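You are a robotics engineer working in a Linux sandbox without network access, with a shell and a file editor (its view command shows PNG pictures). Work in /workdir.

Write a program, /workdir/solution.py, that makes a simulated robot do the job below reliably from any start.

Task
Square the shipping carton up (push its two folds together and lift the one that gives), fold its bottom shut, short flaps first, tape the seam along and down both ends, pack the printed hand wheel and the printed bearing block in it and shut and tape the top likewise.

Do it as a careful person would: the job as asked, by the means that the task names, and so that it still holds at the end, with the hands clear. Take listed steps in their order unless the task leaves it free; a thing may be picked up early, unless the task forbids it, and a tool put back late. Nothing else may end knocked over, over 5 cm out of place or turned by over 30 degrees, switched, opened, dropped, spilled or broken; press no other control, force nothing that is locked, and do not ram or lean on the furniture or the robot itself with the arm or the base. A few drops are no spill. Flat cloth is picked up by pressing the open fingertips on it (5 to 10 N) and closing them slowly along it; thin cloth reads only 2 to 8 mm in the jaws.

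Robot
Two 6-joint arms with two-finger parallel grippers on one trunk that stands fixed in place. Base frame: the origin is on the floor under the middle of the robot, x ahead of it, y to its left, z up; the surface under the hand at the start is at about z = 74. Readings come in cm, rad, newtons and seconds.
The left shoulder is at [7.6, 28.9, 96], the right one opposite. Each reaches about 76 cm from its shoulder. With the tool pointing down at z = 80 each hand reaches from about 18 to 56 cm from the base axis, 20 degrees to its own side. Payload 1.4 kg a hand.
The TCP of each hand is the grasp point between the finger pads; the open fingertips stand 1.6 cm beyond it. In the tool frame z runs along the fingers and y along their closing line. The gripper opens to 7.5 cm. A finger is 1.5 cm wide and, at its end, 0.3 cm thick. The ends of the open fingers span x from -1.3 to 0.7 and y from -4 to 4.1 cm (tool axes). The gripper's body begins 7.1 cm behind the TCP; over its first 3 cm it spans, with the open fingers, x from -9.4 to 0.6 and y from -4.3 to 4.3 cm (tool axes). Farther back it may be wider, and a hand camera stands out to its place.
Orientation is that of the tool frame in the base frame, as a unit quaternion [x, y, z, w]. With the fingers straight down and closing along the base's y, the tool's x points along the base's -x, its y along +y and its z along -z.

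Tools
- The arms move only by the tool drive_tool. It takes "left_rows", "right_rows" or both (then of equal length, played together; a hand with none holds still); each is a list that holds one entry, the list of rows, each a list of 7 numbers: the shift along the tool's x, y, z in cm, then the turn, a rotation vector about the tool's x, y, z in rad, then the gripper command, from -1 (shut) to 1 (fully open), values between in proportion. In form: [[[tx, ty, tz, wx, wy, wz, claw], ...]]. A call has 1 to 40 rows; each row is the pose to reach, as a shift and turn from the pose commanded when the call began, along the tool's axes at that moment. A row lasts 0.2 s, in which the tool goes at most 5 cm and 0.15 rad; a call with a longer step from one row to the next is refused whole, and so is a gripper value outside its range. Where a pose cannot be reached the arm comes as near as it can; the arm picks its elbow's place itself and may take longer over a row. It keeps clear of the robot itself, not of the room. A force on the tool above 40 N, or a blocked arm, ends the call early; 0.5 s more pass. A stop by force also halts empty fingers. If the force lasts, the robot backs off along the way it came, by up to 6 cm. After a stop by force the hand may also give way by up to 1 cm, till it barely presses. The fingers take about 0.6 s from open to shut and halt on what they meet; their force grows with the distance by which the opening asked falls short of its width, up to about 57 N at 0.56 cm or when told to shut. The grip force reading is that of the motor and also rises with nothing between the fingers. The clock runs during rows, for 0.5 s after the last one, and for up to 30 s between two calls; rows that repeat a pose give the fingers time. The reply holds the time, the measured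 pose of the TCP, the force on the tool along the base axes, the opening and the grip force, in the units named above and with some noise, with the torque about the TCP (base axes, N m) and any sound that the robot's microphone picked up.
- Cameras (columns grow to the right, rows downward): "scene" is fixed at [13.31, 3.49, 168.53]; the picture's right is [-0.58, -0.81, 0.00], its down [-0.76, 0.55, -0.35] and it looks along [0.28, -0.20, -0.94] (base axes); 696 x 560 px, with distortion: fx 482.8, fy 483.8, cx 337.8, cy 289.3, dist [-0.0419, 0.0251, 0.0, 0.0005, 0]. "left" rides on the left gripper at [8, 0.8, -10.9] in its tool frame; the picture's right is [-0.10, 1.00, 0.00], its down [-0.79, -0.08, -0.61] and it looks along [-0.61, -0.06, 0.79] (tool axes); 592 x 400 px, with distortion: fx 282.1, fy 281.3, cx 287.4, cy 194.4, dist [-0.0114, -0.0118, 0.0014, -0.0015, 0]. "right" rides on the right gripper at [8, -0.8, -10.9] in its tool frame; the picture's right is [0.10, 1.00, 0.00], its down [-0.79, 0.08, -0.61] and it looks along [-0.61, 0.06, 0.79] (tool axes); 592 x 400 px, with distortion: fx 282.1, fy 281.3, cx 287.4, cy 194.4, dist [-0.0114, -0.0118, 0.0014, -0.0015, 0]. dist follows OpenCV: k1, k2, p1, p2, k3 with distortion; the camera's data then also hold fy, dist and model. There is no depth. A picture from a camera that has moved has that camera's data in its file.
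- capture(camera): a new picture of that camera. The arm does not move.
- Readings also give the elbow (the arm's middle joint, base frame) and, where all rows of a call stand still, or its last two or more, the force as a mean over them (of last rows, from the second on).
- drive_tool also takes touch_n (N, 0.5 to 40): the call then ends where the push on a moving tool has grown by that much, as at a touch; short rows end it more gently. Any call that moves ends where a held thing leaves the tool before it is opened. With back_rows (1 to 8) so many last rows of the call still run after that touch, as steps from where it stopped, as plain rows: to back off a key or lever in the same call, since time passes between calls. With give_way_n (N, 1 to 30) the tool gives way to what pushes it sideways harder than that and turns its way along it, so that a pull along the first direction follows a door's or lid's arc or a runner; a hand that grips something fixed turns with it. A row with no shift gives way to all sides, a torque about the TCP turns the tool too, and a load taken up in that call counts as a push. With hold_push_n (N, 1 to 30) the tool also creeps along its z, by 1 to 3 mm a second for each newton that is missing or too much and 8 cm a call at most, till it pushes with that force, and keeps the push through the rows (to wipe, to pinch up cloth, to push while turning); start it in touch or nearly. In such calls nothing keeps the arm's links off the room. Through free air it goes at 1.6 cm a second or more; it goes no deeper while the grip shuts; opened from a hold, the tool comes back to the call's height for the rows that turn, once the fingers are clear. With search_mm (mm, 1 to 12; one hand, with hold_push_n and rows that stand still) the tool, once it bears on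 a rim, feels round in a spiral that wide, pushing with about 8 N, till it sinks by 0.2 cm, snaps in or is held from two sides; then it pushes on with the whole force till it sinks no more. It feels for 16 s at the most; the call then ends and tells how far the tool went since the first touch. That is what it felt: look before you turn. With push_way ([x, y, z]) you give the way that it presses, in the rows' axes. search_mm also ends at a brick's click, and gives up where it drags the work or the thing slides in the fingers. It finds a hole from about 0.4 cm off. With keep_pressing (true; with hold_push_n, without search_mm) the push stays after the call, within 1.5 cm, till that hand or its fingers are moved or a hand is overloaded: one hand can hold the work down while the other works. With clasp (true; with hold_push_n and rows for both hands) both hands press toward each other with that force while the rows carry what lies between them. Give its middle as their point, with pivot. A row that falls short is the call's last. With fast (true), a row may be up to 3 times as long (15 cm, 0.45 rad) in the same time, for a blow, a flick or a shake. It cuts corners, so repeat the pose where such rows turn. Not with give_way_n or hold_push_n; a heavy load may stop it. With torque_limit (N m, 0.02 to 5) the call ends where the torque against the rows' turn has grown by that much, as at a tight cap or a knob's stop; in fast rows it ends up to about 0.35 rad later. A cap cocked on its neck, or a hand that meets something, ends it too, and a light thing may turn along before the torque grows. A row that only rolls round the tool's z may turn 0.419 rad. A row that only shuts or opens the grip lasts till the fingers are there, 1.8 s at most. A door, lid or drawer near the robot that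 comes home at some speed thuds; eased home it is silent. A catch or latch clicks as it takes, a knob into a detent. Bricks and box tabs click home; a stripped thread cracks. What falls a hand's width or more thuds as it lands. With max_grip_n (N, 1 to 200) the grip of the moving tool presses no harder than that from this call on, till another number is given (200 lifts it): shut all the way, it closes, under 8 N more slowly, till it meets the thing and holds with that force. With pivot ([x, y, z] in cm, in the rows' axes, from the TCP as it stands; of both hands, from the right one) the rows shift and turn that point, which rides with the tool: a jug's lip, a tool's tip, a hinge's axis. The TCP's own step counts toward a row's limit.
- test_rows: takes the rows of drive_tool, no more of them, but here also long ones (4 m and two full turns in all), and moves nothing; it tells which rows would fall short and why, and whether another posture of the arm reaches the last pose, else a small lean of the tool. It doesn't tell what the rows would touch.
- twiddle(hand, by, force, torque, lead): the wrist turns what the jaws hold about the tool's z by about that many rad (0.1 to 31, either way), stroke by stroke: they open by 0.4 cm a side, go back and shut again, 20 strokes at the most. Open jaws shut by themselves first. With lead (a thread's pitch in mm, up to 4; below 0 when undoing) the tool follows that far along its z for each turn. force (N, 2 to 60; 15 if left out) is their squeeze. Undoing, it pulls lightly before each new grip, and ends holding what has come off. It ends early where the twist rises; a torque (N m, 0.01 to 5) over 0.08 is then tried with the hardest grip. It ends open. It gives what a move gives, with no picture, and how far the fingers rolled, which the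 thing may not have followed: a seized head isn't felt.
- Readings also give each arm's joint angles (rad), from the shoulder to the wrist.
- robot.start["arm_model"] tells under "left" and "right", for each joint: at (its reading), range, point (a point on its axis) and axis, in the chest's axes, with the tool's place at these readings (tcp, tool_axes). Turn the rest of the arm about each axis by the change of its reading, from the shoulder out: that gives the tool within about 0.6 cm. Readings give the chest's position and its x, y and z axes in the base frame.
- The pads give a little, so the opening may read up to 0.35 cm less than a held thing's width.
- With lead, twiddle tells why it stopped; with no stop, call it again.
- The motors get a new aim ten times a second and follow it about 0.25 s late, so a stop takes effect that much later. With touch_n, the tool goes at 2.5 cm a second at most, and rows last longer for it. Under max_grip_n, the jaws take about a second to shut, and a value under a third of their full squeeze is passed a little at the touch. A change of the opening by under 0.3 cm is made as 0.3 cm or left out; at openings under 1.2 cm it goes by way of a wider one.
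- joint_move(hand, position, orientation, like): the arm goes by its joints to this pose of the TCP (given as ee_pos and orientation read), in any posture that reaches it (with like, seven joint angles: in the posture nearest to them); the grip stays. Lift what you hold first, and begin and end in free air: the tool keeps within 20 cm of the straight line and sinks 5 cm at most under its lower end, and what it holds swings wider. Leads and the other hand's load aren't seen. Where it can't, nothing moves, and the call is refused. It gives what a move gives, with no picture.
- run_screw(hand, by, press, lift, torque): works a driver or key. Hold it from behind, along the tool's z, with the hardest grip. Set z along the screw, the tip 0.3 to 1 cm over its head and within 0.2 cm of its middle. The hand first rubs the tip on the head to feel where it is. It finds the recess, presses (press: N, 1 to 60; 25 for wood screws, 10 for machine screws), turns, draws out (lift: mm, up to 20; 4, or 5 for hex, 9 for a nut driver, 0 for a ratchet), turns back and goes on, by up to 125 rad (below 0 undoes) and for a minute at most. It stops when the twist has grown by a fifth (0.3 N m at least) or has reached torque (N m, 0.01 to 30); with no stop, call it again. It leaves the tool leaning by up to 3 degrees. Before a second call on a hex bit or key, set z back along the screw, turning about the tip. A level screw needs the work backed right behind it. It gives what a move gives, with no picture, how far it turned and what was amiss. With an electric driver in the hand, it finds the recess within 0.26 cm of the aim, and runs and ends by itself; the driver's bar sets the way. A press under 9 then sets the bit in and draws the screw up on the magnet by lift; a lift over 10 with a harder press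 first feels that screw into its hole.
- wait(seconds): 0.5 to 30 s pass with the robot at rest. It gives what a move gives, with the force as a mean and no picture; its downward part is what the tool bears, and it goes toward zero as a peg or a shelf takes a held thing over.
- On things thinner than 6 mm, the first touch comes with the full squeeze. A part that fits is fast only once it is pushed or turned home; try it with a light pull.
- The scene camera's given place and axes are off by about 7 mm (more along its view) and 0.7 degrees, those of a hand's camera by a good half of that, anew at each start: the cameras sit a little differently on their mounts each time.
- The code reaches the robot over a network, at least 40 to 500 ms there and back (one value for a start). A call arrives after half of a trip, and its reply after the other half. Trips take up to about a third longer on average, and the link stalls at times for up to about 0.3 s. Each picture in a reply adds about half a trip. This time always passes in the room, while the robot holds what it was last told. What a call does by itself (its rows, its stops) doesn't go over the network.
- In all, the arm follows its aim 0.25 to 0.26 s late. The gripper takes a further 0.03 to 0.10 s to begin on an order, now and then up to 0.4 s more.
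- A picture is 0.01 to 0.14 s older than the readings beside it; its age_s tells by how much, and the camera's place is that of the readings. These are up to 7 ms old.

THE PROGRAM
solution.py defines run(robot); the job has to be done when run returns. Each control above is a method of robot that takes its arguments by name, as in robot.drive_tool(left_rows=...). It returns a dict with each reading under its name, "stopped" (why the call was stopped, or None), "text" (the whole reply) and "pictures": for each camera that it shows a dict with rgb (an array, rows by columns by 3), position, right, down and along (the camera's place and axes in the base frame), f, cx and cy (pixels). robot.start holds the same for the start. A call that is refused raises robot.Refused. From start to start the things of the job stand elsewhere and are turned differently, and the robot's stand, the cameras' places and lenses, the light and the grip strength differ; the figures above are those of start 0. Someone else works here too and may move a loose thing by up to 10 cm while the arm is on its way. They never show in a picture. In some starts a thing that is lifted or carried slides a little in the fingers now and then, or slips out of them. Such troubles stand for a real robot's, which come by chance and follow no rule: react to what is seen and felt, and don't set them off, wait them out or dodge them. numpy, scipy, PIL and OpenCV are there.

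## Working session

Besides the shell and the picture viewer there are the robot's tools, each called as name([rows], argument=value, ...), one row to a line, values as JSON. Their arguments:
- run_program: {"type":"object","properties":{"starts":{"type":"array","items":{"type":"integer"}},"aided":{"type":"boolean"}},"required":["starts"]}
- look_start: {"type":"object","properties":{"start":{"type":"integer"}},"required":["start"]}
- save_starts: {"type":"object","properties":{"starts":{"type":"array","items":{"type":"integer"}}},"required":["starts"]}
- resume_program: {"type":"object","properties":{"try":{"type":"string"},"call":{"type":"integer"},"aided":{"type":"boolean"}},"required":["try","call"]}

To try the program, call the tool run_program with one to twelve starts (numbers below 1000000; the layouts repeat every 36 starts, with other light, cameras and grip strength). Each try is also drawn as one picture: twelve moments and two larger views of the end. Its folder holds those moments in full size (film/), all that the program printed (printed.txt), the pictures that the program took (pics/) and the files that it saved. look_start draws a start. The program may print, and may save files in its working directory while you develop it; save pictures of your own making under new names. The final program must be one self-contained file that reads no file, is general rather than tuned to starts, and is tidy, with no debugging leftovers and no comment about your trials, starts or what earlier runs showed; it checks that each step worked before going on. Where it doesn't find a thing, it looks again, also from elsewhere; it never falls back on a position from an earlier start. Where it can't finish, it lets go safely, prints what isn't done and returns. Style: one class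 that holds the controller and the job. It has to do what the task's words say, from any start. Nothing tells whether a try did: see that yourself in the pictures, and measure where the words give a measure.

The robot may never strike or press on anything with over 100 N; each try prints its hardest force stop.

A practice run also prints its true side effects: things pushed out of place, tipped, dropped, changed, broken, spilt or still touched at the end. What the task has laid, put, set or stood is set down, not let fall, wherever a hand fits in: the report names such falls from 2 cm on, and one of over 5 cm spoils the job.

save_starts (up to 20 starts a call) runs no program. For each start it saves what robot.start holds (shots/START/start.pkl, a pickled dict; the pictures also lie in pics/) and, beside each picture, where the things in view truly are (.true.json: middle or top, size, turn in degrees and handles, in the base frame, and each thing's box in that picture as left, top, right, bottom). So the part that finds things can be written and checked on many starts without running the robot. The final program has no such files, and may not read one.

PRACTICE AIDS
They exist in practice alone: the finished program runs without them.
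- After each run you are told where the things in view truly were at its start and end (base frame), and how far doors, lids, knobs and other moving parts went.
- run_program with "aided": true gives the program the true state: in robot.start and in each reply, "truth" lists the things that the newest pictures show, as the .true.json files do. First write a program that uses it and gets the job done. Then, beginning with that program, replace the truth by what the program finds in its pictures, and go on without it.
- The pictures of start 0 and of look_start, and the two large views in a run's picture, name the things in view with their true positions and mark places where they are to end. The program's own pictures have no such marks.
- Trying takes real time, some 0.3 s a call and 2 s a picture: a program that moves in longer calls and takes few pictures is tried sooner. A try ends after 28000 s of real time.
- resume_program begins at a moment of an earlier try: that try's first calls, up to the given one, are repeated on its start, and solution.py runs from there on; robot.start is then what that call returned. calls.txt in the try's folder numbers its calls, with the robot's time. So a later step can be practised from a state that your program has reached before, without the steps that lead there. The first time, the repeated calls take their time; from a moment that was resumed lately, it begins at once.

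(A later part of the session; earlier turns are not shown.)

```bash
cd /workdir && cat src/5_tape.py dev/devx.py dev/build.py dev/lg.py dev/film.py dev/env.py dev/ed.py
```

```text
    # ---------------------------------------------------------------- the tape gun

    def gun_pose(self, gun, hold, grip=GUN_GRIP):
        return gun.centre + Rz(gun.yaw) @ grip, Rz(gun.yaw) @ hold

    @staticmethod
    def gun_load(hold, grip):
        return np.column_stack([(GUN_BALLS[:, :3] - grip) @ hold, GUN_BALLS[:, 3]])

    def taping_ease(self, gun):
        """How well the right hand can take the gun for taping as it lies."""
        pose = self.gun_pose(gun, GUN_HOLD)
        return self.ease("right", [pose, self.above(pose, 8)], 5.2, ("gun", "arm"))

    def take_gun(self, hold, grip=GUN_GRIP):
        for _ in range(4):
            planned = self.things["gun"]
            self.travel({"right": (*self.above(self.gun_pose(planned, hold, grip), 8), 6.5)})
            gun = self.things["gun"] = self.see_close("right", "gun")
            if np.linalg.norm(gun.centre - planned.centre) > 2.5:
                raise Trouble("the gun was moved")
            pose = self.gun_pose(gun, hold, grip)
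            self.follow({"right": [self.above(pose, 5), pose]}, speed=1.5)
            if 1.5 < self.grip(0, "right") < 3.2:
                del self.things["gun"]
                self.load["right"] = self.gun_load(hold, grip)
                return gun
            self.follow({"right": [(*pose, 6.5), self.above(pose, 8)]})
        raise Trouble("the gun could not be gripped")

    def carrying(self, pose, hold, grip, share=1.0):
        return pushing("right", pose, ((GUN_MIDDLE - grip) @ hold, share * GUN_WEIGHT * Z))

    def set_gun_down(self, gun, hold, grip=GUN_GRIP):
        pose = self.gun_pose(gun, hold, grip)
        self.follow({"right": [self.carrying((pose[0] + 0.6 * Z, pose[1]), hold, grip), pose]}, speed=1)
        self.let_go("right", "gun")
        self.things["gun"] = gun
        self.follow({"right": [self.above(pose, 8)]}, hold=0)

    def swivel_gun(self, goal):
        """Takes the gun from its handle's end and lays it at the goal."""
        gun, options = self.things["gun"], []
        for pitch, back in product((0, 12, 24, 36), (0, 2.5)):
            hold, grip = Ry(-pitch) @ DOWN, GUN_GRIP - back * X
            poses = [self.gun_pose(place, hold, grip) for place in (gun, goal)]
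            ease = self.ease("right", poses + [self.above(pose, 8) for pose in poses], 5.2, ("gun", "arm"))
            options.append((ease - pitch / 200 - back / 10, hold, grip))
        _, hold, grip = max(options, key=lambda option: option[0])
        gun = self.take_gun(hold, grip)
        first, last = (self.gun_pose(place, hold, grip) for place in (gun, goal))
        self.follow({"right": [self.carrying((p + 2 * Z, R), hold, grip) for p, R in
                               (first, between(first, last, 0.5), last)]}, speed=1.2, turn=0.09, hold=0)
        self.set_gun_down(goal, hold, grip)

    def ready_gun(self):
        """Lays the gun so that the hand gets the grip that taping needs."""
        gun = self.things["gun"]
        if self.taping_ease(gun) > 0.5:
            return
        handle, options = gun.centre + Rz(gun.yaw) @ GUN_GRIP, []
        handle[0] = min(handle[0], max(self.edge + 11, 33))
        for yaw in range(20, 85, 5):
            goal = Thing(handle - Rz(yaw) @ GUN_GRIP, yaw)
            options.append((self.taping_ease(goal) - yaw / 1000, goal))
        self.swivel_gun(max(options, key=lambda option: option[0])[1])

    def put_gun_back(self):
        self.swivel_gun(self.gun_home)

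    # ---------------------------------------------------------------- taping

    def seam_axes(self):
        """Axes along the seam away from the robot, to its left and up."""
        return Rz(self.long_axis())

    def roller_pose(self, place, pitch):
        """The hand's pose that puts the gun's roller at a place, given in the seam's axes from the middle of the top."""
        gun = self.seam_axes() @ Ry(pitch) @ Rx(90)
        return self.rim() + BOARD / 2 * Z + self.seam_axes() @ place + gun @ (GUN_GRIP - ROLLER), gun @ GUN_HOLD

    def roller_command(self, place, pitch, force=(0, 0, 0)):
        return pushing("right", self.roller_pose(place + self.trim + self.offset, pitch),
                       ((GUN_MIDDLE - GUN_GRIP) @ GUN_HOLD, GUN_WEIGHT * Z),
                       ((ROLLER - GUN_GRIP) @ GUN_HOLD, self.seam_axes() @ force))

    def roller(self):
        """Where the readings put the roller, in the seam's axes."""
        p, R = self.pose("right")
        return (p + R @ GUN_HOLD.T @ (ROLLER - GUN_GRIP) - self.rim() - BOARD / 2 * Z) @ self.seam_axes() - self.offset

    def roll(self, place, pitch, force=(0, 0, 0), steer=(1, 1, 1), tries=1, speed=0.8):
        """Moves the roller and corrects its place along the axes that are steered. Counts the rips of drawn tape."""
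        rips = 0
        for _ in range(tries):
            self.follow({"right": [self.roller_command(place, pitch, force)]}, speed=speed)
            rips += self.heard.count("rip")
            error = (place - self.roller()) * steer
            self.trim = np.clip(self.trim + 0.7 * error, -2.5, 2.5)
            if np.abs(error).max() < 0.3:
                break
        return rips

    def feel(self, place, pitch, toward, force=2.5):
        """Pushes the gun on a face of the carton that it should meet at this place, and corrects the offset by that."""
        for depth in (0, 1.5, 3):
            self.roll(place + depth * toward, pitch, force * toward, 1 - np.abs(toward))
            beyond = (self.roller() - place) @ toward
            if beyond < depth + 0.6:
                self.offset = self.offset + beyond * toward
                return
        raise Trouble("the gun does not meet the carton")

    def gun_joints(self, way):
        """The right arm's joint angles along a way of the roller, and the least room to their limits."""
        solved = [inverse("right", self.roller_pose(V(*place), pitch)) for *place, pitch in way]
        return np.array([q for q, _ in solved]), min(reach for _, reach in solved)

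    def press_seam(self, along, stops, skews, way):
        """Ease and commands, one for each (height, force, opening), for the left hand to bear on both long flaps
        while the gun goes its way."""
        right, options = self.gun_joints(way)[0], []
        for skew, tilt in product(skews, (42, 50, 58)):
            R = leaning(heading(self.long_axis() + skew), tilt)
            poses = [(*touching("left", self.rim() + self.seam_axes() @ V(along, 0, BOARD / 2 + height), R, -force * Z,
                                V(0.6, 0, 1.6)), width) for height, force, width in stops]
            left = np.tile(inverse("left", poses[-1])[0], (len(way), 1))
            room = self.clearance("left", left, stops[-1][2], ("carton",), right).min()
            options.append((min(self.ease("left", poses), room / 2 + 0.5) + room / 1000, poses))
        return max(options, key=lambda option: option[0])

    def flap_press(self):
        return self.press_seam(-3, ((7, 0, 7.5), (4, 0, 7.5), (2, 6, 7), (0, 15, 5)), (-25,), FAR_WAY)

    def anchor_press(self):
        return self.press_seam(5, ((5, 0, 1.5), (0.3, 0, 1.5), (0, 8, 1.5), (0, 17, 1.5)), (-75, -60, -45), NEAR_WAY)

    def tape(self):
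        """Holds the long flaps down and rolls tape up the far wall, along the seam and down the near wall."""
        self.give_room("right")
        rest = self.take_gun(GUN_HOLD)
        self.follow({"right": [self.carrying((self.aim["right"][0] + 7 * Z, self.aim["right"][1]), GUN_HOLD, GUN_GRIP)]},
                    speed=1.2, hold=0)
        for _ in range(3):
            hold = self.flap_press()[1]
            self.travel({"left": hold[0]})
            if not self.moved():
                break
        self.follow({"left": hold[1:]}, speed=1)
        if self.tip("left")[2] > self.rim()[2] + 2.4:
            raise Trouble("the long flaps don't lie flat")
        self.set_flaps(1, 90)
        self.feel_for_carton()
        self.tape_wall(REACH, 88, -4.5 * X, (-2.6, -4, -5.2, -4, -2.6, -0.9))
        self.tape_far_end()
        self.follow({"left": [hold[1][:2], hold[0][:2]]}, speed=1.5, hold=0)
        self.travel({"left": self.shifted("left", self.seam_axes() @ V(-2, 20, 2))})
        self.tape_top(np.arange(7.6, -7.8, -0.9))
        self.roll_top(-7.7, 2)
        anchor = self.anchor_press()[1]
        self.travel({"left": anchor[0]})
        self.follow({"left": anchor[1:]}, speed=1)
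        self.tape_near_end()
        self.tape_wall(-REACH, 36, V(4.2, 0, -0.5), (-2.6, -1.2, -2.6, -4, -5.2))
        self.roll(V(-REACH - 2, 0, -5), 46, steer=(0, 0, 0))
        self.follow({"right": [self.roller_command(V(-REACH - 2, 0, 8), 60)]}, speed=1.5)
        self.follow({"left": anchor[1::-1]}, hold=0)
        self.give_room("right")
        pose = self.gun_pose(rest, GUN_HOLD)
        self.travel({"right": self.carrying((pose[0] + 7 * Z, pose[1]), GUN_HOLD, GUN_GRIP)}, speed=2.5)
        self.set_gun_down(rest, GUN_HOLD)
        self.see_carton()

    def tape_wall(self, along, pitch, force, heights):
        """Rolls up and down a wall, and again a little to the side until the tape rips all the way."""
        middle, total = self.offset[1], 0
        for attempt, aside in enumerate(ASIDE):
            self.offset[1] = middle + aside
            if attempt:
                self.roll(V(along + np.sign(along) * 0.8, 0, heights[0]), pitch, tries=2)
            rips = sum(self.roll(V(along, 0, height), pitch, force, (0, 1, 1)) for height in heights)
            total += rips
            if rips >= 3:
                return
        if total < 4:
            raise Trouble("the tape does not take on the end wall")
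        self.offset[1] = middle

    def feel_for_carton(self):
        """Touches the carton's top, side and far wall with the gun, to learn how far off the readings are."""
        self.trim, self.offset, beside = np.zeros(3), np.zeros(3), -(SHORT + BOARD / 2 + 3.4)
        self.travel({"right": self.roller_command(V(7.5, -7, 5), 86)}, speed=2.5)
        self.roll(V(7.5, -7, 3.2), 86)
        self.feel(V(7.5, -7, ROLLER_RADIUS), 86, -Z, 3.5)
        clear = V(7.5, beside - 2.5, -3)
        self.follow({"right": [self.roller_command(place, 86) for place in (V(7.5, -7, 3), clear + 6 * Z)]}, hold=0)
        self.roll(clear, 86)
        self.feel(V(7.5, beside, -3), 86, Y)
        self.follow({"right": [self.roller_command(place, 87) for place in (clear, V(REACH + 2, beside - 2, -3))]}, hold=0)
        self.roll(V(REACH + 2, 0, -3), 88, tries=2, speed=1.5)
        self.feel(V(REACH, 0, -3), 88, -X)

    def roll_top(self, along, force=7):
        """Rolls to a place on the seam. Gives the count of rips, or None if the roller has dropped over an edge."""
        pitch = np.interp(along, (-11, -9.5, -7, -2, 3, 9), (36, 42, 50, 65, 78, 83))
        rips = self.roll(V(along, 0, ROLLER_RADIUS), pitch, -force * Z, (1, 1, 0))
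        drop = ROLLER_RADIUS + 0.5 - self.roller()[2]
        if drop < 1:
            self.offset[2] -= drop
            return rips

    def land(self, along, pitch):
        """Sets the roller on the seam from above."""
        self.roll(V(along, 0, 3.2), pitch, tries=2)
        self.roll(V(along, 0, ROLLER_RADIUS), pitch, -3.5 * Z, (1, 1, 0))
        self.offset[2] += self.roller()[2] - ROLLER_RADIUS

    def tape_far_end(self):
        """Lifts the roller over the far edge, sets it down and rolls back to that edge."""
        def climb():
            self.trim[0] = 0
            self.roll(V(REACH + 0.8, 0, -0.5), 88, steer=(0, 1, 0))
            self.roll(V(REACH + 0.3, 0, 3.2), 86, tries=2)
            self.land(7.6, 83)
        climb()
        for along in (7.6, 8.4, 9.1, 9.7, 10.2):
            if self.roll_top(along) is None:
                return climb()

    def tape_top(self, stops):
        """Rolls along the seam. Where the tape stops ripping, it goes back and tries a little to the side."""
        k, last, attempt, middle = 0, 1, 0, self.offset[1]
        while k < len(stops):
            if self.roll_top(stops[k]) and k >= last:
                last, attempt, middle = k, 0, self.offset[1]
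            k += 1
            if k - last > 3:
                attempt = (attempt + 1) % len(ASIDE)
                self.offset[1] = middle + ASIDE[attempt]
                k, last = (last + 1, last) if attempt else (k, k - 1)

    def tape_near_end(self):
        """Rolls on until the roller drops over the near edge, and feels for the wall below it."""
        for along in np.arange(-7.7, -15, -0.7):
            if self.roll_top(along, 6) is None:
                break
        else:
            raise Trouble("the gun does not find the near edge")
        self.offset[0] += self.roller()[0] + REACH - 0.6
        self.trim[0] = 0
        self.roll(V(-REACH - 1.2, 0, -1.5), 36, steer=(1, 1, 0))
        self.roll(V(-REACH - 1.2, 0, -3), 36, tries=2)
        self.feel(V(-REACH, 0, -3), 36, X)

    # ---------------------------------------------------------------- the job

    def steps(self):
        def shut(top):
            return [("turn", lambda: self.bring(self.stands[top][0], 90)) if top else ("square", self.square), ("fold short", lambda: self.fold(0)),
                    ("turn back", lambda: self.bring(*self.stands[top])), ("fold long", lambda: self.fold(1)),
                    ("ready gun", self.ready_gun), ("tape", self.tape)]
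        return [("survey", lambda: (self.survey(), self.plan_stands())), ("make room", self.make_room), ("slide", self.slide), ("open", self.open_up),
                ("stand up", self.stand_up), *shut(False), ("tip over", self.tip_over), ("set upright", self.stand_up),
                ("pack block", lambda: self.pack("block")), ("pack wheel", lambda: self.pack("wheel")),
                *shut(True), ("put gun back", self.put_gun_back), ("clear", self.look)]

import pickle, base64, time, traceback
from scipy.optimize import least_squares
np.set_printoptions(precision=1, suppress=True, linewidth=200)
NAMES={"block":"printed bearing block","wheel":"printed hand wheel","gun":"red tape gun"}
class Spy:
    def __init__(s,robot,job): s.r=robot; s.start=robot.start; s.Refused=robot.Refused; s.n=CFG.get("call",0); s.job=job
    def __getattr__(s,k):
        f=getattr(s.r,k)
        def g(**a):
            r=f(**a); s.n+=1; s.job.spy(k,a,r); return r
        return g
def things_of(r):
    t=r.get("truth"); t=t["things"] if isinstance(t,dict) else t
    return {x["name"]:x for x in t or []}
LAST=[2.0]
def true_carton(T,guess):
    obs=[]
    for k,w in enumerate(("front","left","back","right")):
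        n="shipping carton"+("" if w=="front" else f" {w} wall")
        if n in T: obs.append((k,0,V(*T[n]["centre"])))
        for e,end in ((-1,"bottom"),(1,"top")):
            n=f"shipping carton {w} {end} flap"
            if n in T: obs.append((k,e,V(*T[n]["pivot"])))
    if len(obs)<5:
        if "shipping carton" not in T or "shipping carton inside" not in T: return None
        f=V(*T["shipping carton"]["centre"]); v=V(*T["shipping carton inside"]["top"])-f; a=-heading(T["shipping carton"]["yaw"])
        if abs(v@a)>1.5: return None
        R=Rot.align_vectors([a,unit(v)],[X,unit(V(0,7.6,-4.2))],weights=[1,5])[0].as_matrix(); sh=LAST[0]
        return Carton(f+SHORT*R@V(-cos(sh),sin(sh),0),R,sh,np.full((2,4),np.nan))
    ang={w:T.get(f"shipping carton {w} wall",{}).get("now") for w in ("left","right","back")}
    sh=[a if w!="back" else 180-a for w,a in ang.items() if a is not None]
    def res(x,R0):
        R=Rot.from_rotvec(x[3:6]).as_matrix()@R0; d=V(-cos(x[6]),sin(x[6]),0)
        W=[-SHORT*d,LONG*X,SHORT*d,-LONG*X]
        return np.r_[np.concatenate([x[:3]+R@(W[k]+e*(4.8-.4*(k%2))*Z)-p for k,e,p in obs]),[(x[6]-s)*.3 for s in sh]]
    m=np.mean([o[2] for o in obs],0)
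    fits=[(least_squares(res,np.r_[m,0,0,0,sh[0] if sh else 90],args=(R0,)),R0) for R0 in ([guess.axes,guess.axes@Rz(180)] if guess else [LYING,Rz(90)@LYING,Rz(-90)@LYING])]
    f,R0=min(fits,key=lambda f:f[0].cost); x=f.x
    fl=np.array([[T.get(f"shipping carton {w} {end} flap",{}).get("now",np.nan) for w in ("left","front","right","back")] for end in ("bottom","top")])
    LAST[0]=x[6]
    return Carton(x[:3],Rot.from_rotvec(x[3:6]).as_matrix()@R0,x[6],fl)
def show(c):
    k=np.argmax(abs(c.axes[2])); tilt=np.degrees(np.arccos(min(1,abs(c.axes[2,k]))))
    return f"c={c.centre} up={'+-'[int(c.axes[2,k]<0)]}{'abt'[k]} yaw={azimuth(c.axes[:,2 if k<2 else 0]):.0f} tilt={tilt:.0f} sh={c.shear:.0f} fl="+"|".join(" ".join("-" if np.isnan(v) else f"{v:.0f}" for v in r) for r in np.reshape(c.flaps,(2,-1)))
class Dev(Job):
    def __init__(s,robot):
        s.T={}; s.flaps=np.zeros((2,4)); s.tag=""; s.k=0; s.eye=None
        super().__init__(Spy(robot,s)); s.T=things_of(robot.start)
        if CFG.get("state"): s.__dict__.update(pickle.loads(base64.b64decode(CFG["state"])))
        else: s.eye=V(*robot.start["pictures"]["scene"]["position"]); s.T0=s.T
    def spy(s,k,a,r):
        if "truth" in r: s.T=things_of(r)
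        line=f"[{s.robot.n}] {k[:5]} t={r.get('time_s')}"
        if k=="drive_tool":
            for h in HANDS:
                if h+"_rows" in a: line+=f" {h[0]}{len(a[h+'_rows'][0])} {V(*r[h+'_ee_pos'])} F{V(*r[h+'_wrist_force'])} w{r[h+'_width']}"
        line+=" "+" ".join(l for l in r["text"].split("\n") if "heard" in l)+(" STOP "+r["stopped"][:120] if r.get("stopped") else "")
        if "reach" in r["text"]: line+="\n  # TEXT "+" ".join(l for l in r["text"].split("\n") if "reach" in l)[:400]; print(line)
        c=true_carton(s.T,s.carton) if s.carton else None
        if c: line+="\n        "+show(c); s.flaps=np.where(np.isnan(c.flaps),s.flaps,c.flaps)
        open("log.txt","a").write(line+"\n")
        if r.get("stopped"): print(line)
    def play(s,rows,**o):
        c=CFG.get("chunk")
        if not c or "travel" in [t.name for t in traceback.extract_stack()[-3:]]: return super().play(rows,**o)
        for i in range(0,max(map(len,rows.values())),c): super().play({h:r[i:i+c] for h,r in rows.items()},**o)
    def travel(s,goals,*a,**k):
        super().travel(goals,*a,**k)
        for h in goals:
            d,r=apart(s.aim[h],s.reading(h))
            if (d>1.6 or r>.09) and s.load[h] is None: s.note("DRIFT",h,round(d,1),round(r,2)); print("DRIFT",s.tag,h,round(d,1),round(r,2))
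    def note(s,*a):
        open("log.txt","a").write("  # "+" ".join(map(str,a))+"\n")
    def capture(s,camera):
        p=super().capture(camera)
        if p is not None: pickle.dump(dict(pic=p,truth=s.T,true=(lambda c:c and tuple(c))(true_carton(s.T,s.carton)),flaps=s.flaps,tag=s.tag,k=s.k,q={h:s.joints(h) for h in HANDS},width={h:s.now[h+"_width"] for h in HANDS},load=s.load,carton=s.carton and tuple(s.carton),things={n:tuple(t) for n,t in s.things.items()}),open(f"cap{s.robot.n:03d}_{camera}.pkl","wb"))
        return p
    def true_thing(s,name):
        t=s.T.get(NAMES[name]); return t and Thing(V(*t["centre"]),t["yaw"])
    def roll(s,place,pitch,force=(0,0,0),*a,**k):
        d=super().roll(place,pitch,force,*a,**k); g=s.T.get(NAMES["gun"]); c=true_carton(s.T,s.carton); x=""
        if g and c:
            G=s.pose("right")[1]@GUN_HOLD.T; az=s.long_axis()+wrap(azimuth(c.axes[:,0])-s.long_axis(),180)
            x=(V(*g["centre"])+G@ROLLER-c.centre-4.98*Z)@Rz(az)
            x[1]+=14.15*cos(pitch)*sin(wrap(g["yaw"]-azimuth(G[:,0]),180))*(pitch<80)
        s.note("ROLL",place,round(pitch),V(*force),"read",s.roller()+s.offset,"true~",x,"off",s.offset,"RIP"*d,"SNAP" if "snap" in s.heard else "")
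        return d
    def feel(s,*a):
        super().feel(*a); s.note("FEEL",s.offset)
    def plan_stands(s):
        super().plan_stands(); print("st",*[f"{p[0]:.0f},{p[1]:.0f},{y}" for p,y in s.stands.values()],end=" ")
    def save(s,n):
        pickle.dump((s.robot.n,{k:(tuple(v) if k=="carton" and v else {n:tuple(t) for n,t in v.items()} if k=="things" else tuple(v) if k=="gun_home" and v else v) for k,v in s.__dict__.items() if k not in ("robot","now","T")}),open(f"state{n:02d}.pkl","wb"))
    def main(s):
        steps=s.steps(); t0=time.time()
        for s.k in range(CFG.get("first",0),min(len(steps),CFG.get("last",99)+1)):
            s.tag=steps[s.k][0]
            s.save(s.k)
            s.note("STEP",s.k,s.tag)
            try: steps[s.k][1]()
            except Exception as e:
                tb=traceback.extract_tb(e.__traceback__)
                print(f"FAIL {s.k} {s.tag} call {s.robot.n}: {e!r} @"," > ".join(f"{t.name}:{t.lineno}" for t in tb[1:]))
                if not isinstance(e,Trouble): print(tb[-1].line)
                try: s.capture("scene")
                except Exception: pass
                return False
        s.save(s.k+1); print("DONE",s.k,s.robot.n,"t",round(s.now["time_s"]),"real",round(time.time()-t0)); return True
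class Aided(Dev):
    def adopt(s):
        c=true_carton(s.T,s.carton)
        if c is None: raise Trouble("no carton in truth")
        s.note("SEEN",show(c),"WANT",s.carton and show(s.carton))
        k=np.argmax(abs(c.axes[2])); up=c.axes[:,k]*np.sign(c.axes[2,k])
        R=Rot.align_vectors([Z],[up])[0].as_matrix()@c.axes
        if s.carton is not None:
            if R[:,0]@s.carton.axes[:,0]<0: R=R@Rz(180)
            if abs(R[2]@s.carton.axes[2])<.7 or up[2]<.95: raise Trouble("carton lies otherwise "+show(c))
        s.carton=resting(c.centre,R,c.shear,s.carton.flaps if s.carton else (0,0,0,0))
    def survey(s):
        m=true_carton(s.T0,None); g=None
        s.look(np.array([(x,y,TABLE) for x in (28,45,62) for y in range(-62,26,12)]))
        s.adopt()
        for n in NAMES: s.things[n]=s.true_thing(n) or s.look_gun()
        s.gun_home=s.things["gun"]
        key=min(CFG["edges"],key=lambda k:np.linalg.norm(V(*k)-np.r_[s.things["wheel"].centre[:2],s.things["block"].centre[:2]]))
        s.edge,s.side=CFG["edges"][key]; lf=s.T.get("carton leaflet")
        s.foot=lf["centre"][0]-10.5 if lf else s.edge+37; s.end=lf["centre"][1]+22 if lf else s.side-10
        print("edge",s.edge,"side",s.side,"foot",round(s.foot,1),"gun",s.gun_home)
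    def look_gun(s):
        s.travel({"right":(V(45,-52,98),Rz(-25)@leaning(X,0))}); s.capture("right"); return s.true_thing("gun")
    def see_carton(s):
        s.look(); s.adopt()
        if s.tag=="tape" and CFG.get("inspect"):
            for k,(dx,dy,dz,yaw,tilt) in enumerate(((0,14,13,-90,25),)):
                s.travel({"left":(s.rim()+V(dx,dy,dz),Rz(yaw)@leaning(X,tilt)@Rz(0))}); s.capture("left")
            s.look()
    def moved(s):
        old=s.carton; s.capture("scene")
        if true_carton(s.T,old) is None: return False
        s.adopt()
        m=np.linalg.norm(old.centre-s.carton.centre)>1.5 or apart(old,s.carton)[1]>.1
        if m: print("MOVED carton",s.tag,s.carton.centre-old.centre)
        return m
    def see_close(s,hand,name):
        s.capture(hand); t=s.true_thing(name)
        if t is None: s.capture("scene"); t=s.true_thing(name)
        if t is None: s.note("not seen",name); return s.things[name]
        if np.linalg.norm(t.centre-s.things[name].centre)>1.5: print("MOVED",name,s.tag,t.centre-s.things[name].centre)
        return t
def run(robot):
    job=globals()[CFG.get("cls","Aided")](robot)
    if CFG.get("state"):
        job.carton=job.carton and Carton(*job.carton); LAST[0]=job.carton.shear if job.carton else 2; job.things={n:Thing(*t) for n,t in job.things.items()}
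        if job.gun_home: job.gun_home=Thing(*job.gun_home)
    job.main()
#!/usr/bin/env python3
# build.py [cls=Aided] [last=k] [run=NN first=k]
import sys,glob,pickle,base64; sys.path.insert(0,'/workdir/dev')
from lay import layout
def build(args):
    cfg={k:(int(v) if v.isdigit() else v) for k,v in (a.split('=') for a in args)}
    E=pickle.load(open('/workdir/dev/edges.pkl','rb')); E.update({4:(23.5,26),12:(30.2,30),17:(25.2,9),28:(24.5,20),33:(19.7,30)})
    cfg['edges']={}
    for s in range(36):
        T=layout(s); cfg['edges'][tuple(T['printed hand wheel']['centre'][:2]+T['printed bearing block']['centre'][:2])]=tuple(map(float,E[s]))
    if 'run' in cfg:
        run=glob.glob(f"/workdir/runs/{cfg['run']:03d}_*")[0]
        n,st=pickle.load(open(f"{run}/state{cfg['first']:02d}.pkl",'rb')); cfg['call']=n; cfg['state']=base64.b64encode(pickle.dumps(st)).decode()
        print("resume",run.split('/')[-1],"call",n)
    src="".join(open(f).read() for f in sorted(glob.glob('/workdir/src/[1-5]*.py')))+"\n"+f"CFG={cfg!r}\n"+open('/workdir/dev/devx.py').read()
    if 'exp' in cfg: src+="\n"+open(f"/workdir/dev/{cfg['exp']}.py").read()
    compile(src,'solution.py','exec'); return src
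if __name__=="__main__": src=build(sys.argv[1:]); open('/workdir/solution.py','w').write(src)
#!/usr/bin/env python3
# lg.py run [start] first last : compact log of steps
import sys,glob,re
a=sys.argv[1:]; r=a[0].split(':'); d=sorted(glob.glob(f"/workdir/runs/{int(r[0]):03d}_start{r[1] if len(r)>1 else '*'}"))[0]
lo,hi=(int(a[1]),int(a[2] if len(a)>2 and a[2].isdigit() else a[1])) if len(a)>1 and a[1].isdigit() else (0,99)
k=-1; last=None; out=[]
for l in open(d+'/log.txt'):
    l=re.sub(r'\s+',' ',l.strip()).replace('[ ','[').replace(' ]',']').replace('drive ','').replace('. ',' ').replace('.]',']')
    m=re.match(r'# STEP (\d+)',l)
    if m: k=int(m[1])
    if not lo<=k<=hi: continue
    if l.startswith('c=['):
        if l!=last and 'n' not in a: out[-1]+='  | '+l[2:].replace('tilt=0 ','').replace('up=','').replace('fl=','').replace('yaw=','y')
        last=l
    elif 'captu' in l: out.append('cap')
    else: out.append(re.sub(r't=\S+ ','',l).replace(' w0.0',''))
for l in out:
    if l=='cap' or ('n' in a and l[0]!='#' and 'STOP' not in l) or ('r' in a and not (l[0]=='#' or 'STOP' in l)) or ('c' in a and l[0]=='#' and 'STEP' not in l): continue
    print(l[:230])
#!/usr/bin/env python3
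# film.py run[:start] idx... : montage of film frames
import sys,glob,cv2,numpy as np
r=sys.argv[1].split(':'); d=sorted(glob.glob(f"/workdir/runs/{int(r[0]):03d}_start{r[1] if len(r)>1 else '*'}"))[0]
fs=sorted(glob.glob(d+'/film/*')); ims=[cv2.imread(fs[int(i)]) if len(i)<3 else cv2.imread(glob.glob(d+f'/pics/{i}_*.png')[0]) for i in sys.argv[2:]]
ims=[cv2.resize(np.clip(i*1.3,0,255).astype('u1'),(640,int(640*i.shape[0]/i.shape[1]))) for i in ims]
H=max(i.shape[0] for i in ims); ims=[cv2.copyMakeBorder(i,0,H-i.shape[0],0,0,0) for i in ims]
if len(ims)%2 and len(ims)>1: ims.append(ims[0]*0)
cv2.imwrite('/tmp/a.png',np.vstack([np.hstack(ims[i:i+2]) for i in range(0,len(ims),2)]))
import sys,glob,pickle; sys.path.insert(0,'/workdir/dev')
from build import build
exec(compile(build([]),'/tmp/s.py','exec')); open('/tmp/s.py','w').write(build([]))
def rundir(r):
    r=str(r).split(':'); return sorted(glob.glob(f"/workdir/runs/{int(r[0]):03d}_start{r[1] if len(r)>1 else '*'}"))[0]
import re
def sub(f,a,b,n=1):
    f='/workdir/'+f; s=open(f).read(); assert s.count(a)>=1,(f,a); open(f,'w').write(s.replace(a,b) if n==0 else s.replace(a,b,n))
def meth(f,name,new):
    """replace a method (with its decorator) by new text"""
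    f='/workdir/'+f; s=open(f).read()
    m=re.search(r"^(    @\w+\n)?    def "+name+r"\(.*?(?=^    def |^    @|^    # ----|^class |^def |\Z)",s,re.S|re.M); assert m,(f,name)
    open(f,'w').write(s[:m.start()]+(new.strip('\n')+"\n\n" if new.strip() else "")+s[m.end():])
```

```bash
cd /workdir && python3 dev/lg.py 70:0 2 4; echo; python3 dev/lg.py 70:11 2 4
```

```text
# STEP 2 slide
[21] l8 [37.4 -6.5 80.5] F[-1.9 1.5 1] r8 [37.2 -36.7 80.3] F[0.2 -0.8 0.2]  | [37.8 -21.9 74.7] +b y-0 sh=2 0 0 - 0|0 0 - 0
# SEEN c=[37.8 -21.9 74.7] up=+b yaw=-0 tilsh=2 fl=0 0 - 0|0 0 - 0 WANT c=[37.8 -21.8 74.4] up=+b yaw=-0 tilsh=2 fl=0 0|0 0
[23] l19 [41.6 -9.3 80.3] F[1.8 -2 0.7] r19 [41.5 -39.4 80.3] F[-0.8 0.1 -1.6]  | [40 -23.4 74.7] +b y1 sh=2 0 0 - 0|0 0 - 0
[24] l9 [46.4 19.1 85.9] F[3.8 -1.2 -0.5] r9 [42.2 -51 85.8] F[0.3 0.3 -1.4]
# SEEN c=[40 -23.4 74.7] up=+b yaw=1 tilsh=2 fl=0 0 - 0|0 0 - 0 WANT c=[42 -24.5 74.5] up=+b yaw=0 tilsh=2 fl=0 0|0 0
# STEP 3 open
[26] l9 [39.2 -2.1 79.7] F[1.1 -0.5 0.5] r9 [39.8 -44.7 79.8] F[2.8 -2.9 -0.7]
# SEEN c=[40 -23.4 74.7] up=+b yaw=1 tilsh=2 fl=0 0 - 0|0 0 - 0 WANT c=[40 -23.4 74.5] up=+b yaw=1 tilsh=2 fl=0 0|0 0
[28] l8 [39 -2.3 76] F[-6.8 18.7 30.6] r8 [39.8 -44.6 75.2] F[-2.2 0.1 4.9]
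[29] l9 [39.4 -4.4 76.4] F[-0.8 1.9 0.6] r9 [39.7 -44.1 76] F[1.4 -1.8 -0.3]
[30] r7 [39.9 -42 75.9] F[0.8 -3.9 -0.8]  | [40.1 -23 74.7] +b y1 tilt=1 sh=2 0 0 - 0|0 0 - 0
[31] r30 [38.9 -37.5 85.7] F[0.2 -9.2 4.4]  | [39.6 -20.5 79.8] +b y-1 tilt=1 sh=45 -0 0 - -0|-0 0 - -0
[32] l19 [39.5 -3.8 76.2] F[-0.3 8.1 7.8] r19 [39.4 -22.2 90] F[1.3 -1.1 3.3]  | [39.9 -13 81.8] +b y-1 tilt=1 sh=110 -0 0 - -0|-0 0 - -0
[33] wait t=93.4  | [39.9 -13 81.7] +b y-1 tilt=2 sh=110 -0 0 - 0|-0 0 - -0
[34] r21 [39.8 -40 90.2] F[-2.6 1.9 -0.9]  | [39.9 -19.5 81] +b y-0 tilt=1 sh=60 -0 0 - 0|-0 0 - -0
[35] l3 [39.4 -1.1 80] F[2.3 -1.2 -2.8]  | [39.9 -19.6 80.8] +b y-0 sh=59 0 0 - 0|-0 0 - 0
cap  | [39.9 -19.6 80.8] +b y-0 sh=59 0 0 -0 0|-0 0 - 0
# SEEN c=[39.9 -19.6 80.8] up=+b yaw=-0 tilsh=59 fl=0 0 -0 0|-0 0 - 0 WANT c=[40 -20.3 80.5] up=+b yaw=1 tilsh=55 fl=0 0|0 0
# STEP 4 stand up
[37] l19 [30.1 47.9 97.1] F[-2.1 -1.2 -0.9]
[38] r20 [25.8 -21.5 91.1] F[0.2 1.2 1.1] w5.64
# SEEN c=[39.9 -19.6 80.8] up=+b yaw=-0 tilsh=59 fl=0 0 -0 0|-0 0 - 0 WANT c=[39.9 -19.6 80.8] up=+b yaw=-0 tilsh=59 fl=0 0|0 0
[40] r4 [30.6 -21.6 89.9] F[-1.1 -0.5 0.8] w5.64  | [41.4 -19.5 80.8] +b y1 sh=59 0 0 -0 0|-0 0 - 0
[41] r5 [30.8 -21.7 90.4] F[0.7 -2 1.3] w0.31  | [41.3 -18.3 81] +b y-2 tilt=12 sh=37 0 0 -0 -15|-1 3 - 0
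[42] r27 [49 -10.7 98.3] F[1.9 -2.2 18.9] w0.29 heard: thud, thud  | [49 -6.1 86.4] -t y88 tilt=6 sh=20 0 0 -7 9|-8 10 - 0
[43] r5 [47.8 -9.2 96.3] F[1.6 0.5 0.6] w4.55  | [47.1 -4.6 87.3] -t y85 tilt=31 sh=41 0 0 -0 0|-0 1 - 0
[44] r4 [44.3 -8.9 100.8] F[4.6 4.1 1.6] w4.55  | [45.7 -4.4 87.1] -t y85 tilt=37 sh=42 0 0 -0 -0|-0 1 - 0
[45] r17 [37 -38.4 98] F[0.9 0.5 0.2] w4.55  | [33.4 -6.6 78.9] +b y-10 tilt=9 sh=32 - - -0 -0|-0 1 - 0
# SEEN c=[33.4 -6.6 78.9] up=+b yaw=-10 tilsh=32 fl=- - -0 -0|-0 1 - 0 WANT c=[42 -7 86.6] up=-t yaw=90 tilsh=59 fl=0 0|0 0

# STEP 2 slide
[12] l8 [48.1 -7.9 80.1] F[2.7 -1.8 -0.2] r8 [56.7 -37.4 80.6] F[-2.9 1.1 -0.4]  | [53 -22.9 74.7] +b y32 sh=2 0 0 - 0|0 0 - 0
# SEEN c=[53 -22.9 74.7] up=+b yaw=32 tilsh=2 fl=0 0 - 0|0 0 - 0 WANT c=[52.9 -22.9 74.5] up=+b yaw=32 tilsh=2 fl=0 0|0 0
[14] l33 [50.4 -7.9 80] F[0.1 0.7 -1.4] r33 [42.4 -37.4 80.4] F[-0.5 0.2 -1]  | [47.3 -24 74.7] +b y5 sh=2 0 0 - 0|0 0 - 0
[15] l9 [46.7 19.1 86] F[-1.8 1.1 -0.7] r9 [46.5 -41 85.9] F[1.4 -0.4 0.7]
# SEEN c=[47.3 -24 74.7] up=+b yaw=5 tilsh=2 fl=0 0 - 0|0 0 - 0 WANT c=[47 -22.9 74.5] up=+b yaw=0 tilsh=2 fl=0 0|0 0
# STEP 3 open
[17] l8 [45.1 -2.9 79.7] F[1.8 -1 -0.6] r8 [48.5 -45.2 79.9] F[-3.1 2.3 -0.1]
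# SEEN c=[47.3 -24 74.7] up=+b yaw=5 tilsh=2 fl=0 0 - 0|0 0 - 0 WANT c=[47.3 -24 74.5] up=+b yaw=5 tilsh=2 fl=0 0|0 0
[19] l8 [44.9 -3 75.7] F[-4.9 10.6 16.3] r8 [48.6 -45.2 75.6] F[-3.6 -1.6 9.6]
[20] l9 [45.3 -5 76] F[-2.9 2 2.2] r9 [48.5 -44.5 76.5] F[2.7 -2.4 -1.1]
[21] r7 [48.5 -42.5 76.4] F[2.7 -5.1 1]  | [47.2 -23.6 74.7] +b y5 sh=3 0 0 - 0|0 0 - 0
[22] r30 [46.8 -37.8 86] F[-4 -2 0.8]  | [46.5 -20.8 79.5] +b y2 sh=43 0 0 - 0|-0 0 - -0
[23] l19 [45.6 -4.4 75.7] F[0.3 4.7 5.2] r19 [46.5 -23.1 90.4] F[2.6 -2.1 2.2]  | [46.6 -13.7 81.6] +b y3 tilt=1 sh=108 0 0 - 0|-0 0 - -0
[24] wait t=80.2  | [46.7 -13.7 81.6] +b y4 tilt=1 sh=108 0 0 - 0|-0 0 - 0
[25] r21 [48.2 -40.5 90.8] F[-3.9 2.9 -1]  | [47 -20.2 80.7] +b y4 sh=58 0 0 - 0|-0 0 - 0
[26] l3 [45.1 -1.7 79.5] F[3.3 -2.2 -2]
# SEEN c=[47 -20.2 80.7] up=+b yaw=4 tilsh=58 fl=0 0 - 0|-0 0 - 0 WANT c=[47 -20.9 80.5] up=+b yaw=5 tilsh=55 fl=0 0|0 0
# STEP 4 stand up
[28] l17 [30 48 96.9] F[0.8 -0.2 -1.5]
[29] r27 [33.4 -26.3 91] F[-0.2 -0.1 -1.4] w5.57
# SEEN c=[47 -20.2 80.7] up=+b yaw=4 tilsh=58 fl=0 0 - 0|-0 0 - 0 WANT c=[47 -20.2 80.7] up=+b yaw=4 tilsh=58 fl=0 0|0 0
[31] r4 [38.1 -26 89.5] F[-1.7 0.4 0.7] w5.57  | [49.6 -19.5 80.4] +b y5 sh=53 0 0 - 2|-0 0 - 0
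[32] r5 [38.2 -25.9 89.6] F[0 0.6 -0.5]  | [49.7 -19.5 80.4] +b y5 sh=53 0 0 - 1|-0 0 - 0
[33] r5 [38.2 -25.9 89.6] F[-0.2 0.2 -1.6] w4.96
[34] r4 [35.1 -26.1 94.8] F[1 0.1 -2.7] w4.96
```

```bash
cd /workdir && python3 dev/lg.py 70:5 2 5; echo; python3 dev/lg.py 70:27 2 3 | head -40
```

```text
# STEP 2 slide
[22] l20 [38.6 -12.6 80.5] F[5.5 -7 -1.8] r20 [42.7 -42.9 80.5] F[0.6 0 0.3]  | [43.2 -28.1 74.7] +b y-0 sh=2 0 0 - 0|0 0 - 0
cap  | [43.2 -28 74.7] +b y-0 sh=2 0 0 - 0|0 0 - 0
# SEEN c=[43.2 -28 74.7] up=+b yaw=-0 tilsh=2 fl=0 0 - 0|0 0 - 0 WANT c=[43.2 -28 74.4] up=+b yaw=0 tilsh=2 fl=0 0|0 0
[24] l19 [37.6 -10.6 80.4] F[2 -2.1 -0.7] r19 [41.6 -40.9 80.4] F[0.3 -0.7 -1.1]  | [42.6 -27 74.7] +b y-2 sh=2 0 0 - 0|0 -0 - 0
[25] l10 [46.7 19.2 85.8] F[0.6 0.2 -1.5] r10 [42.2 -51.2 85.9] F[2.4 -2.4 0.6]
# SEEN c=[42.6 -27 74.7] up=+b yaw=-2 tilsh=2 fl=0 0 - 0|0 -0 - 0 WANT c=[42 -26 74.5] up=+b yaw=0 tilsh=2 fl=0 0|0 0
# STEP 3 open
[27] l9 [42.8 -5.8 79.6] F[0.3 -0.5 -0.9] r9 [41.5 -48.3 79.7] F[-2.8 3 0.9]
# SEEN c=[42.6 -27 74.7] up=+b yaw=-2 tilsh=2 fl=0 0 - 0|0 -0 - 0 WANT c=[42.6 -27 74.5] up=+b yaw=-2 tilsh=2 fl=0 0|0 0
[29] l8 [42.7 -6 76] F[-3.7 13.7 21.5] r8 [41.5 -47.7 75.5] F[-1.9 3.4 7.5]
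[30] l9 [42.9 -8.1 76.5] F[-0.8 0.1 -0.5] r9 [41.5 -47.6 76.4] F[3.1 -2.2 -1.1]
[31] r6 [42 -46.2 76.3] F[2.2 -9.5 1]  | [42.8 -26.5 74.8] +b y-2 sh=2 0 0 - 0|0 0 - 0
[32] r29 [40.4 -41.2 86.4] F[-2.6 -1.5 0.1]  | [42.1 -23.4 80] +b y-5 tilt=1 sh=44 0 0 - 0|0 0 - 0
[33] l19 [43.1 -7.1 76.2] F[-1.5 11.1 8.9] r19 [42 -26.4 90.6] F[1.2 -1.7 3.1]  | [43 -16.4 81.8] +b y-5 tilt=1 sh=106 0 0 - 0|0 0 - 0
[34] wait t=100.4
[35] r21 [41.6 -44.4 90.7] F[1.9 -0.8 -0.3]  | [42.5 -23.3 80.5] +b y-5 sh=55 0 0 - 0|0 0 - 0
[36] l3 [43 -4.5 79.9] F[1.2 -0.4 -2.1]
cap  | [42.5 -23.3 80.5] +b y-5 sh=55 0 0 -0 0|0 0 - 0
# SEEN c=[42.5 -23.3 80.5] up=+b yaw=-5 tilsh=55 fl=0 0 -0 0|0 0 - 0 WANT c=[42.8 -24 80.5] up=+b yaw=-2 tilsh=55 fl=0 0|0 0
# STEP 4 stand up
[38] l18 [30 48 97] F[-2.5 -2 -0.8]
[39] r22 [28.3 -24 90.7] F[-0.8 0.7 0.7] w5.63
# SEEN c=[42.5 -23.3 80.5] up=+b yaw=-5 tilsh=55 fl=0 0 -0 0|0 0 - 0 WANT c=[42.5 -23.3 80.4] up=+b yaw=-5 tilsh=55 fl=0 0|0 0
[41] r4 [33.1 -24.5 89.3] F[-2.2 -1.3 0.2] w5.63  | [43.8 -23.4 80.5] +b y-3 sh=55 0 0 -0 0|0 0 - 0
[42] r5 [33.4 -24.5 89.9] F[-0.1 0.1 -1.5] w0.34  | [43.9 -21.7 80.7] +b y-4 tilt=14 sh=32 0 0 -0 -15|-2 4 - 0
[43] r27 [48.6 -10.2 97.7] F[-2.9 -7.7 8.7] w0.28  | [47.2 -7.1 86.5] -t y90 tilt=5 sh=28 0 0 -5 7|-8 11 - 0
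[44] r5 [47.5 -9.1 96.4] F[-2 -1.3 -1] w4.48  | [47 -6 87.4] -t y88 tilt=18 sh=43 0 0 -1 1|-0 1 - 0
[45] r4 [43.9 -9 100.7] F[3.5 3.6 1.5] w4.48  | [46.1 -5.8 87.6] -t y88 tilt=23 sh=45 0 0 -1 1|-0 1 - 0
[46] r18 [36.9 -38.3 98.1] F[-3.1 1.4 -2.2] w4.48  | [54.2 -5.9 86.4] -t y86 sh=48 - 0 -1 1|- 1 - 1
cap  | [54.2 -5.9 86.4] -t y86 sh=48 - 0 -1 1|- 1 1 1
# SEEN c=[54.2 -5.9 86.4] up=-t yaw=86 tilsh=48 fl=- 0 -1 1|- 1 1 1 WANT c=[42 -7 86.6] up=-t yaw=90 tilsh=55 fl=0 0|0 0
# STEP 5 square
[48] l15 [53 6.8 102] F[-1.1 0.4 0.9] w5.99 r15 [52 -14.3 101.5] F[2.3 0.7 0.3] w5.99  | [54.2 -6 86.4] -t y86 sh=48 0 0 -1 1|-0 1 1 1
# SEEN c=[54.2 -6 86.4] up=-t yaw=86 tilsh=48 fl=0 0 -1 1|-0 1 1 1 WANT c=[54.2 -5.9 86.6] up=-t yaw=86 tilsh=48 fl=0 0|0 0
[50] l5 [54.2 5.3 97.5] F[0.2 -0.1 2.4] w5.99 r5 [52.7 -15.9 97] F[3.6 2.6 0.9] w5.99  | [54.4 -5.8 86.4] -t y86 sh=49 0 -0 -1 1|-0 1 1 1
[51] l5 [54.1 5.2 97.2] F[2.5 -2.5 1.2] w0.31 r5 [53 -15.5 97.1] F[-3.2 0.1 -1.7] w0.28  | [54.4 -6.1 86.4] -t y84 sh=48 4 -1 2 -0|-0 1 1 1
[52] l21 [45.7 1.1 97.6] F[-3.7 0.6 -1.5] w0.28 r21 [36.3 -16.5 98.1] F[3 2.1 -0.1] w0.31  | [41.8 -7.6 86.9] -t y63 tilt=1 sh=133 3 -1 1 -1|-0 1 1 1
[53] wait t=179.1  | [41.8 -7.6 86.9] -t y63 tilt=1 sh=134 3 -1 1 -1|-0 1 1 1
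[54] wait t=208.7
[55] l8 [40.9 3 97.2] F[2 -4.6 3.1] w0.31 r8 [41.7 -17.2 97.6] F[-1.2 1.4 -3.4] w0.31  | [42.4 -7.1 86.5] -t y90 tilt=1 sh=89 4 -1 -0 -1|-0 1 1 1
[56] l5 [40.9 3.5 97.2] F[-0.2 0.7 -0.5] w3.19 r5 [41.2 -17.6 97.3] F[-1.2 -0.3 -0.6] w3.19  | [42.3 -6.9 86.4] -t y90 sh=88 1 -1 -0 -1|-0 1 1 1
[57] l31 [42.3 -2.2 94] F[-2.1 1.4 1] w3.19 r31 [42.3 -13 95.7] F[-1.5 -1.7 14.6] w3.98 STOP stopped in row 17 (right hand): the force on the tool passed its limit at 43 N (the readings are from after the stop); t  | [42.8 -7 86.4
cap  | [42.8 -7 86.4] -t y90 sh=88 87 -1 54 -0|-0 -2 - 3

# STEP 2 slide
[14] l14 [43 2.2 80.5] F[-1.2 1.2 1] r14 [42.7 -28.1 80.3] F[1.4 0.7 0.1]  | [43.2 -13.1 74.7] +b y0 sh=2 0 0 - 0|0 0 - 0
# SEEN c=[43.2 -13.1 74.7] up=+b yaw=0 tilsh=2 fl=0 0 - 0|0 0 - 0 WANT c=[43.2 -13.2 74.5] up=+b yaw=0 tilsh=2 fl=0 0|0 0
[16] l18 [41.6 4 80.3] F[0 -0.9 -2] r18 [41.6 -26.4 80.4] F[1.6 0.3 -1.3]  | [43 -12.6 74.7] +b y-2 sh=2 0 -0 - 0|0 -0 - 0
[17] l6 [37.1 21.8 85.9] F[1 0.3 -0.5] r6 [47.9 -29.9 97.8] F[-0.1 0 -1.3]
# SEEN c=[43 -12.6 74.7] up=+b yaw=-2 tilsh=2 fl=0 -0 - 0|0 -0 - 0 WANT c=[42 -11.2 74.5] up=+b yaw=0 tilsh=2 fl=0 0|0 0
# STEP 3 open
[19] l7 [43.5 8.8 79.8] F[1.4 0.3 0.9] r7 [41.8 -34 79.8] F[1.4 -0.9 -0.4]
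# SEEN c=[43 -12.6 74.7] up=+b yaw=-2 tilsh=2 fl=0 -0 - 0|0 -0 - 0 WANT c=[43 -12.6 74.5] up=+b yaw=-2 tilsh=2 fl=0 0|0 0
[21] l8 [43.3 8.7 75.8] F[-6.6 12.3 19.8] r8 [42 -33.3 75.6] F[-5 1.5 11.3]
[22] l9 [43.2 6.5 76.1] F[0.5 0.4 0.6] r9 [41.9 -33.1 76.5] F[1.8 -1.6 -1.1]  | [43 -13 74.7] +b y-1 sh=2 0 -0 - 0|0 -0 - 0
[23] r7 [42 -30.8 76.4] F[0.9 -2.6 -0.5]  | [43 -12.8 74.8] +b y-1 tilt=1 sh=2 0 -0 - 0|0 -0 - 0
[24] r30 [40.9 -25.5 86.3] F[0.5 0.2 -1.5]  | [43 -13 74.7] +b y-1 sh=2 0 -0 - 0|0 -0 - 0
[25] l20 [43.3 6.7 75.9] F[0 -0.1 2.5] r20 [42.4 -11.2 90.2] F[-1.9 -1.1 0.4]  | [43 -13.3 74.7] +b y-1 sh=2 0 0 - 0|0 0 - 0
[26] wait t=80.1
[27] r21 [42 -28.7 90.6] F[-3.1 1.1 0.3]
[28] l3 [43.4 9.8 79.7] F[2.7 -0.9 -1]
# SEEN c=[43 -13.3 74.7] up=+b yaw=-1 tilsh=2 fl=0 0 - 0|0 0 - 0 WANT c=[43.2 -9.5 80.5] up=+b yaw=-2 tilsh=55 fl=0 0|0 0
[30] l5 [42.7 7.8 79.8] F[0.2 -0.4 -1.3] r5 [42.3 -34.5 79.7] F[-0.3 0.9 1.5]
# SEEN c=[43 -13.3 74.7] up=+b yaw=-1 tilsh=2 fl=0 0 - 0|0 0 - 0 WANT c=[43 -13.3 74.5] up=+b yaw=-1 tilsh=2 fl=0 0|0 0
[32] l8 [42.7 7.8 75.7] F[-4.4 10.4 21] r8 [42.4 -33.9 75.8] F[-3.5 -0.4 11.9]
[33] l9 [42.7 5.7 76.1] F[-1.2 1.4 1] r9 [42.4 -33.9 76.5] F[0.4 -1.6 -0.5]  | [43 -13.7 74.7] +b y-0 sh=2 0 0 - 0|0 0 - 0
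[34] r7 [42.4 -31.5 76.3] F[1 -1.3 0.2]  | [43 -13.5 74.8] +b y0 tilt=1 sh=3 0 0 - 0|0 0 - 0
[35] r30 [41.1 -26.2 86.3] F[0.9 -0.7 -1.1]  | [43 -13.6 74.7] +b y0 sh=2 0 0 - 0|0 0 - 0
[36] l20 [42.9 6 75.9] F[-0.2 -0.4 2.1] r20 [42.4 -11.9 90] F[-1 -1.1 0]  | [43 -14.1 74.7] +b y0 sh=2 0 0 - 0|0 0 - 0
[37] wait t=131.3  | [43 -14.2 74.7] +b y0 sh=2 0 0 - 0|0 0 - 0
[38] r21 [42.3 -29.5 90.7] F[-3.6 2.5 -0.1]
[39] l3 [42.9 9.1 79.8] F[3 -0.8 -2.4]
# SEEN c=[43 -14.2 74.7] up=+b yaw=0 tilsh=2 fl=0 0 - 0|0 0 - 0 WANT c=[43 -10.2 80.5] up=+b yaw=-1 tilsh=55 fl=0 0|0 0
[41] l5 [42.4 7 79.8] F[-0.2 0.6 -1.2] r5 [42.5 -35.3 79.8] F[-2.1 2 0.8]
# SEEN c=[43 -14.2 74.7] up=+b yaw=0 tilsh=2 fl=0 0 - 0|0 0 - 0 WANT c=[43 -14.2 74.5] up=+b yaw=0 tilsh=2 fl=0 0|0 0
[43] l8 [42.3 6.9 75.7] F[-6.7 12 19.8] r8 [42.6 -34.5 76] F[-3.3 -0.8 14.9]
[44] l9 [42.4 4.9 76.1] F[-1.8 1.9 2.4] r9 [42.6 -34.6 76.6] F[2.9 -1.2 -1.2]  | [43 -14.5 74.7] +b y1 sh=2 0 0 - 0|0 0 - 0
[45] r6 [42.7 -32.2 76.5] F[-0.6 0.1 0.6]  | [42.9 -14.4 74.7] +b y2 sh=2 0 0 - 0|0 0 - 0
[46] r30 [41.2 -26.9 86.5] F[3.4 -1.9 -0.7]  | [42.9 -14.4 74.7] +b y1 sh=2 0 0 - 0|0 0 - 0
[47] l20 [42.5 5.2 75.8] F[0.1 -0.1 2.6] r20 [42.3 -12.6 90.1] F[-0.5 -0.3 0.5]  | [42.9 -15 74.7] +b y1 sh=2 0 0 - 0|0 0 - 0
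[48] wait t=182.5
[49] r21 [42.6 -30.1 90.6] F[-3.1 0.6 -0.9]
[50] l3 [42.5 8.2 79.7] F[0.4 0 -2.4]
# SEEN c=[42.9 -15 74.7] up=+b yaw=1 tilsh=2 fl=0 0 - 0|0 0 - 0 WANT c=[42.9 -11.1 80.5] up=+b yaw=0 tilsh=55 fl=0 0|0 0
```

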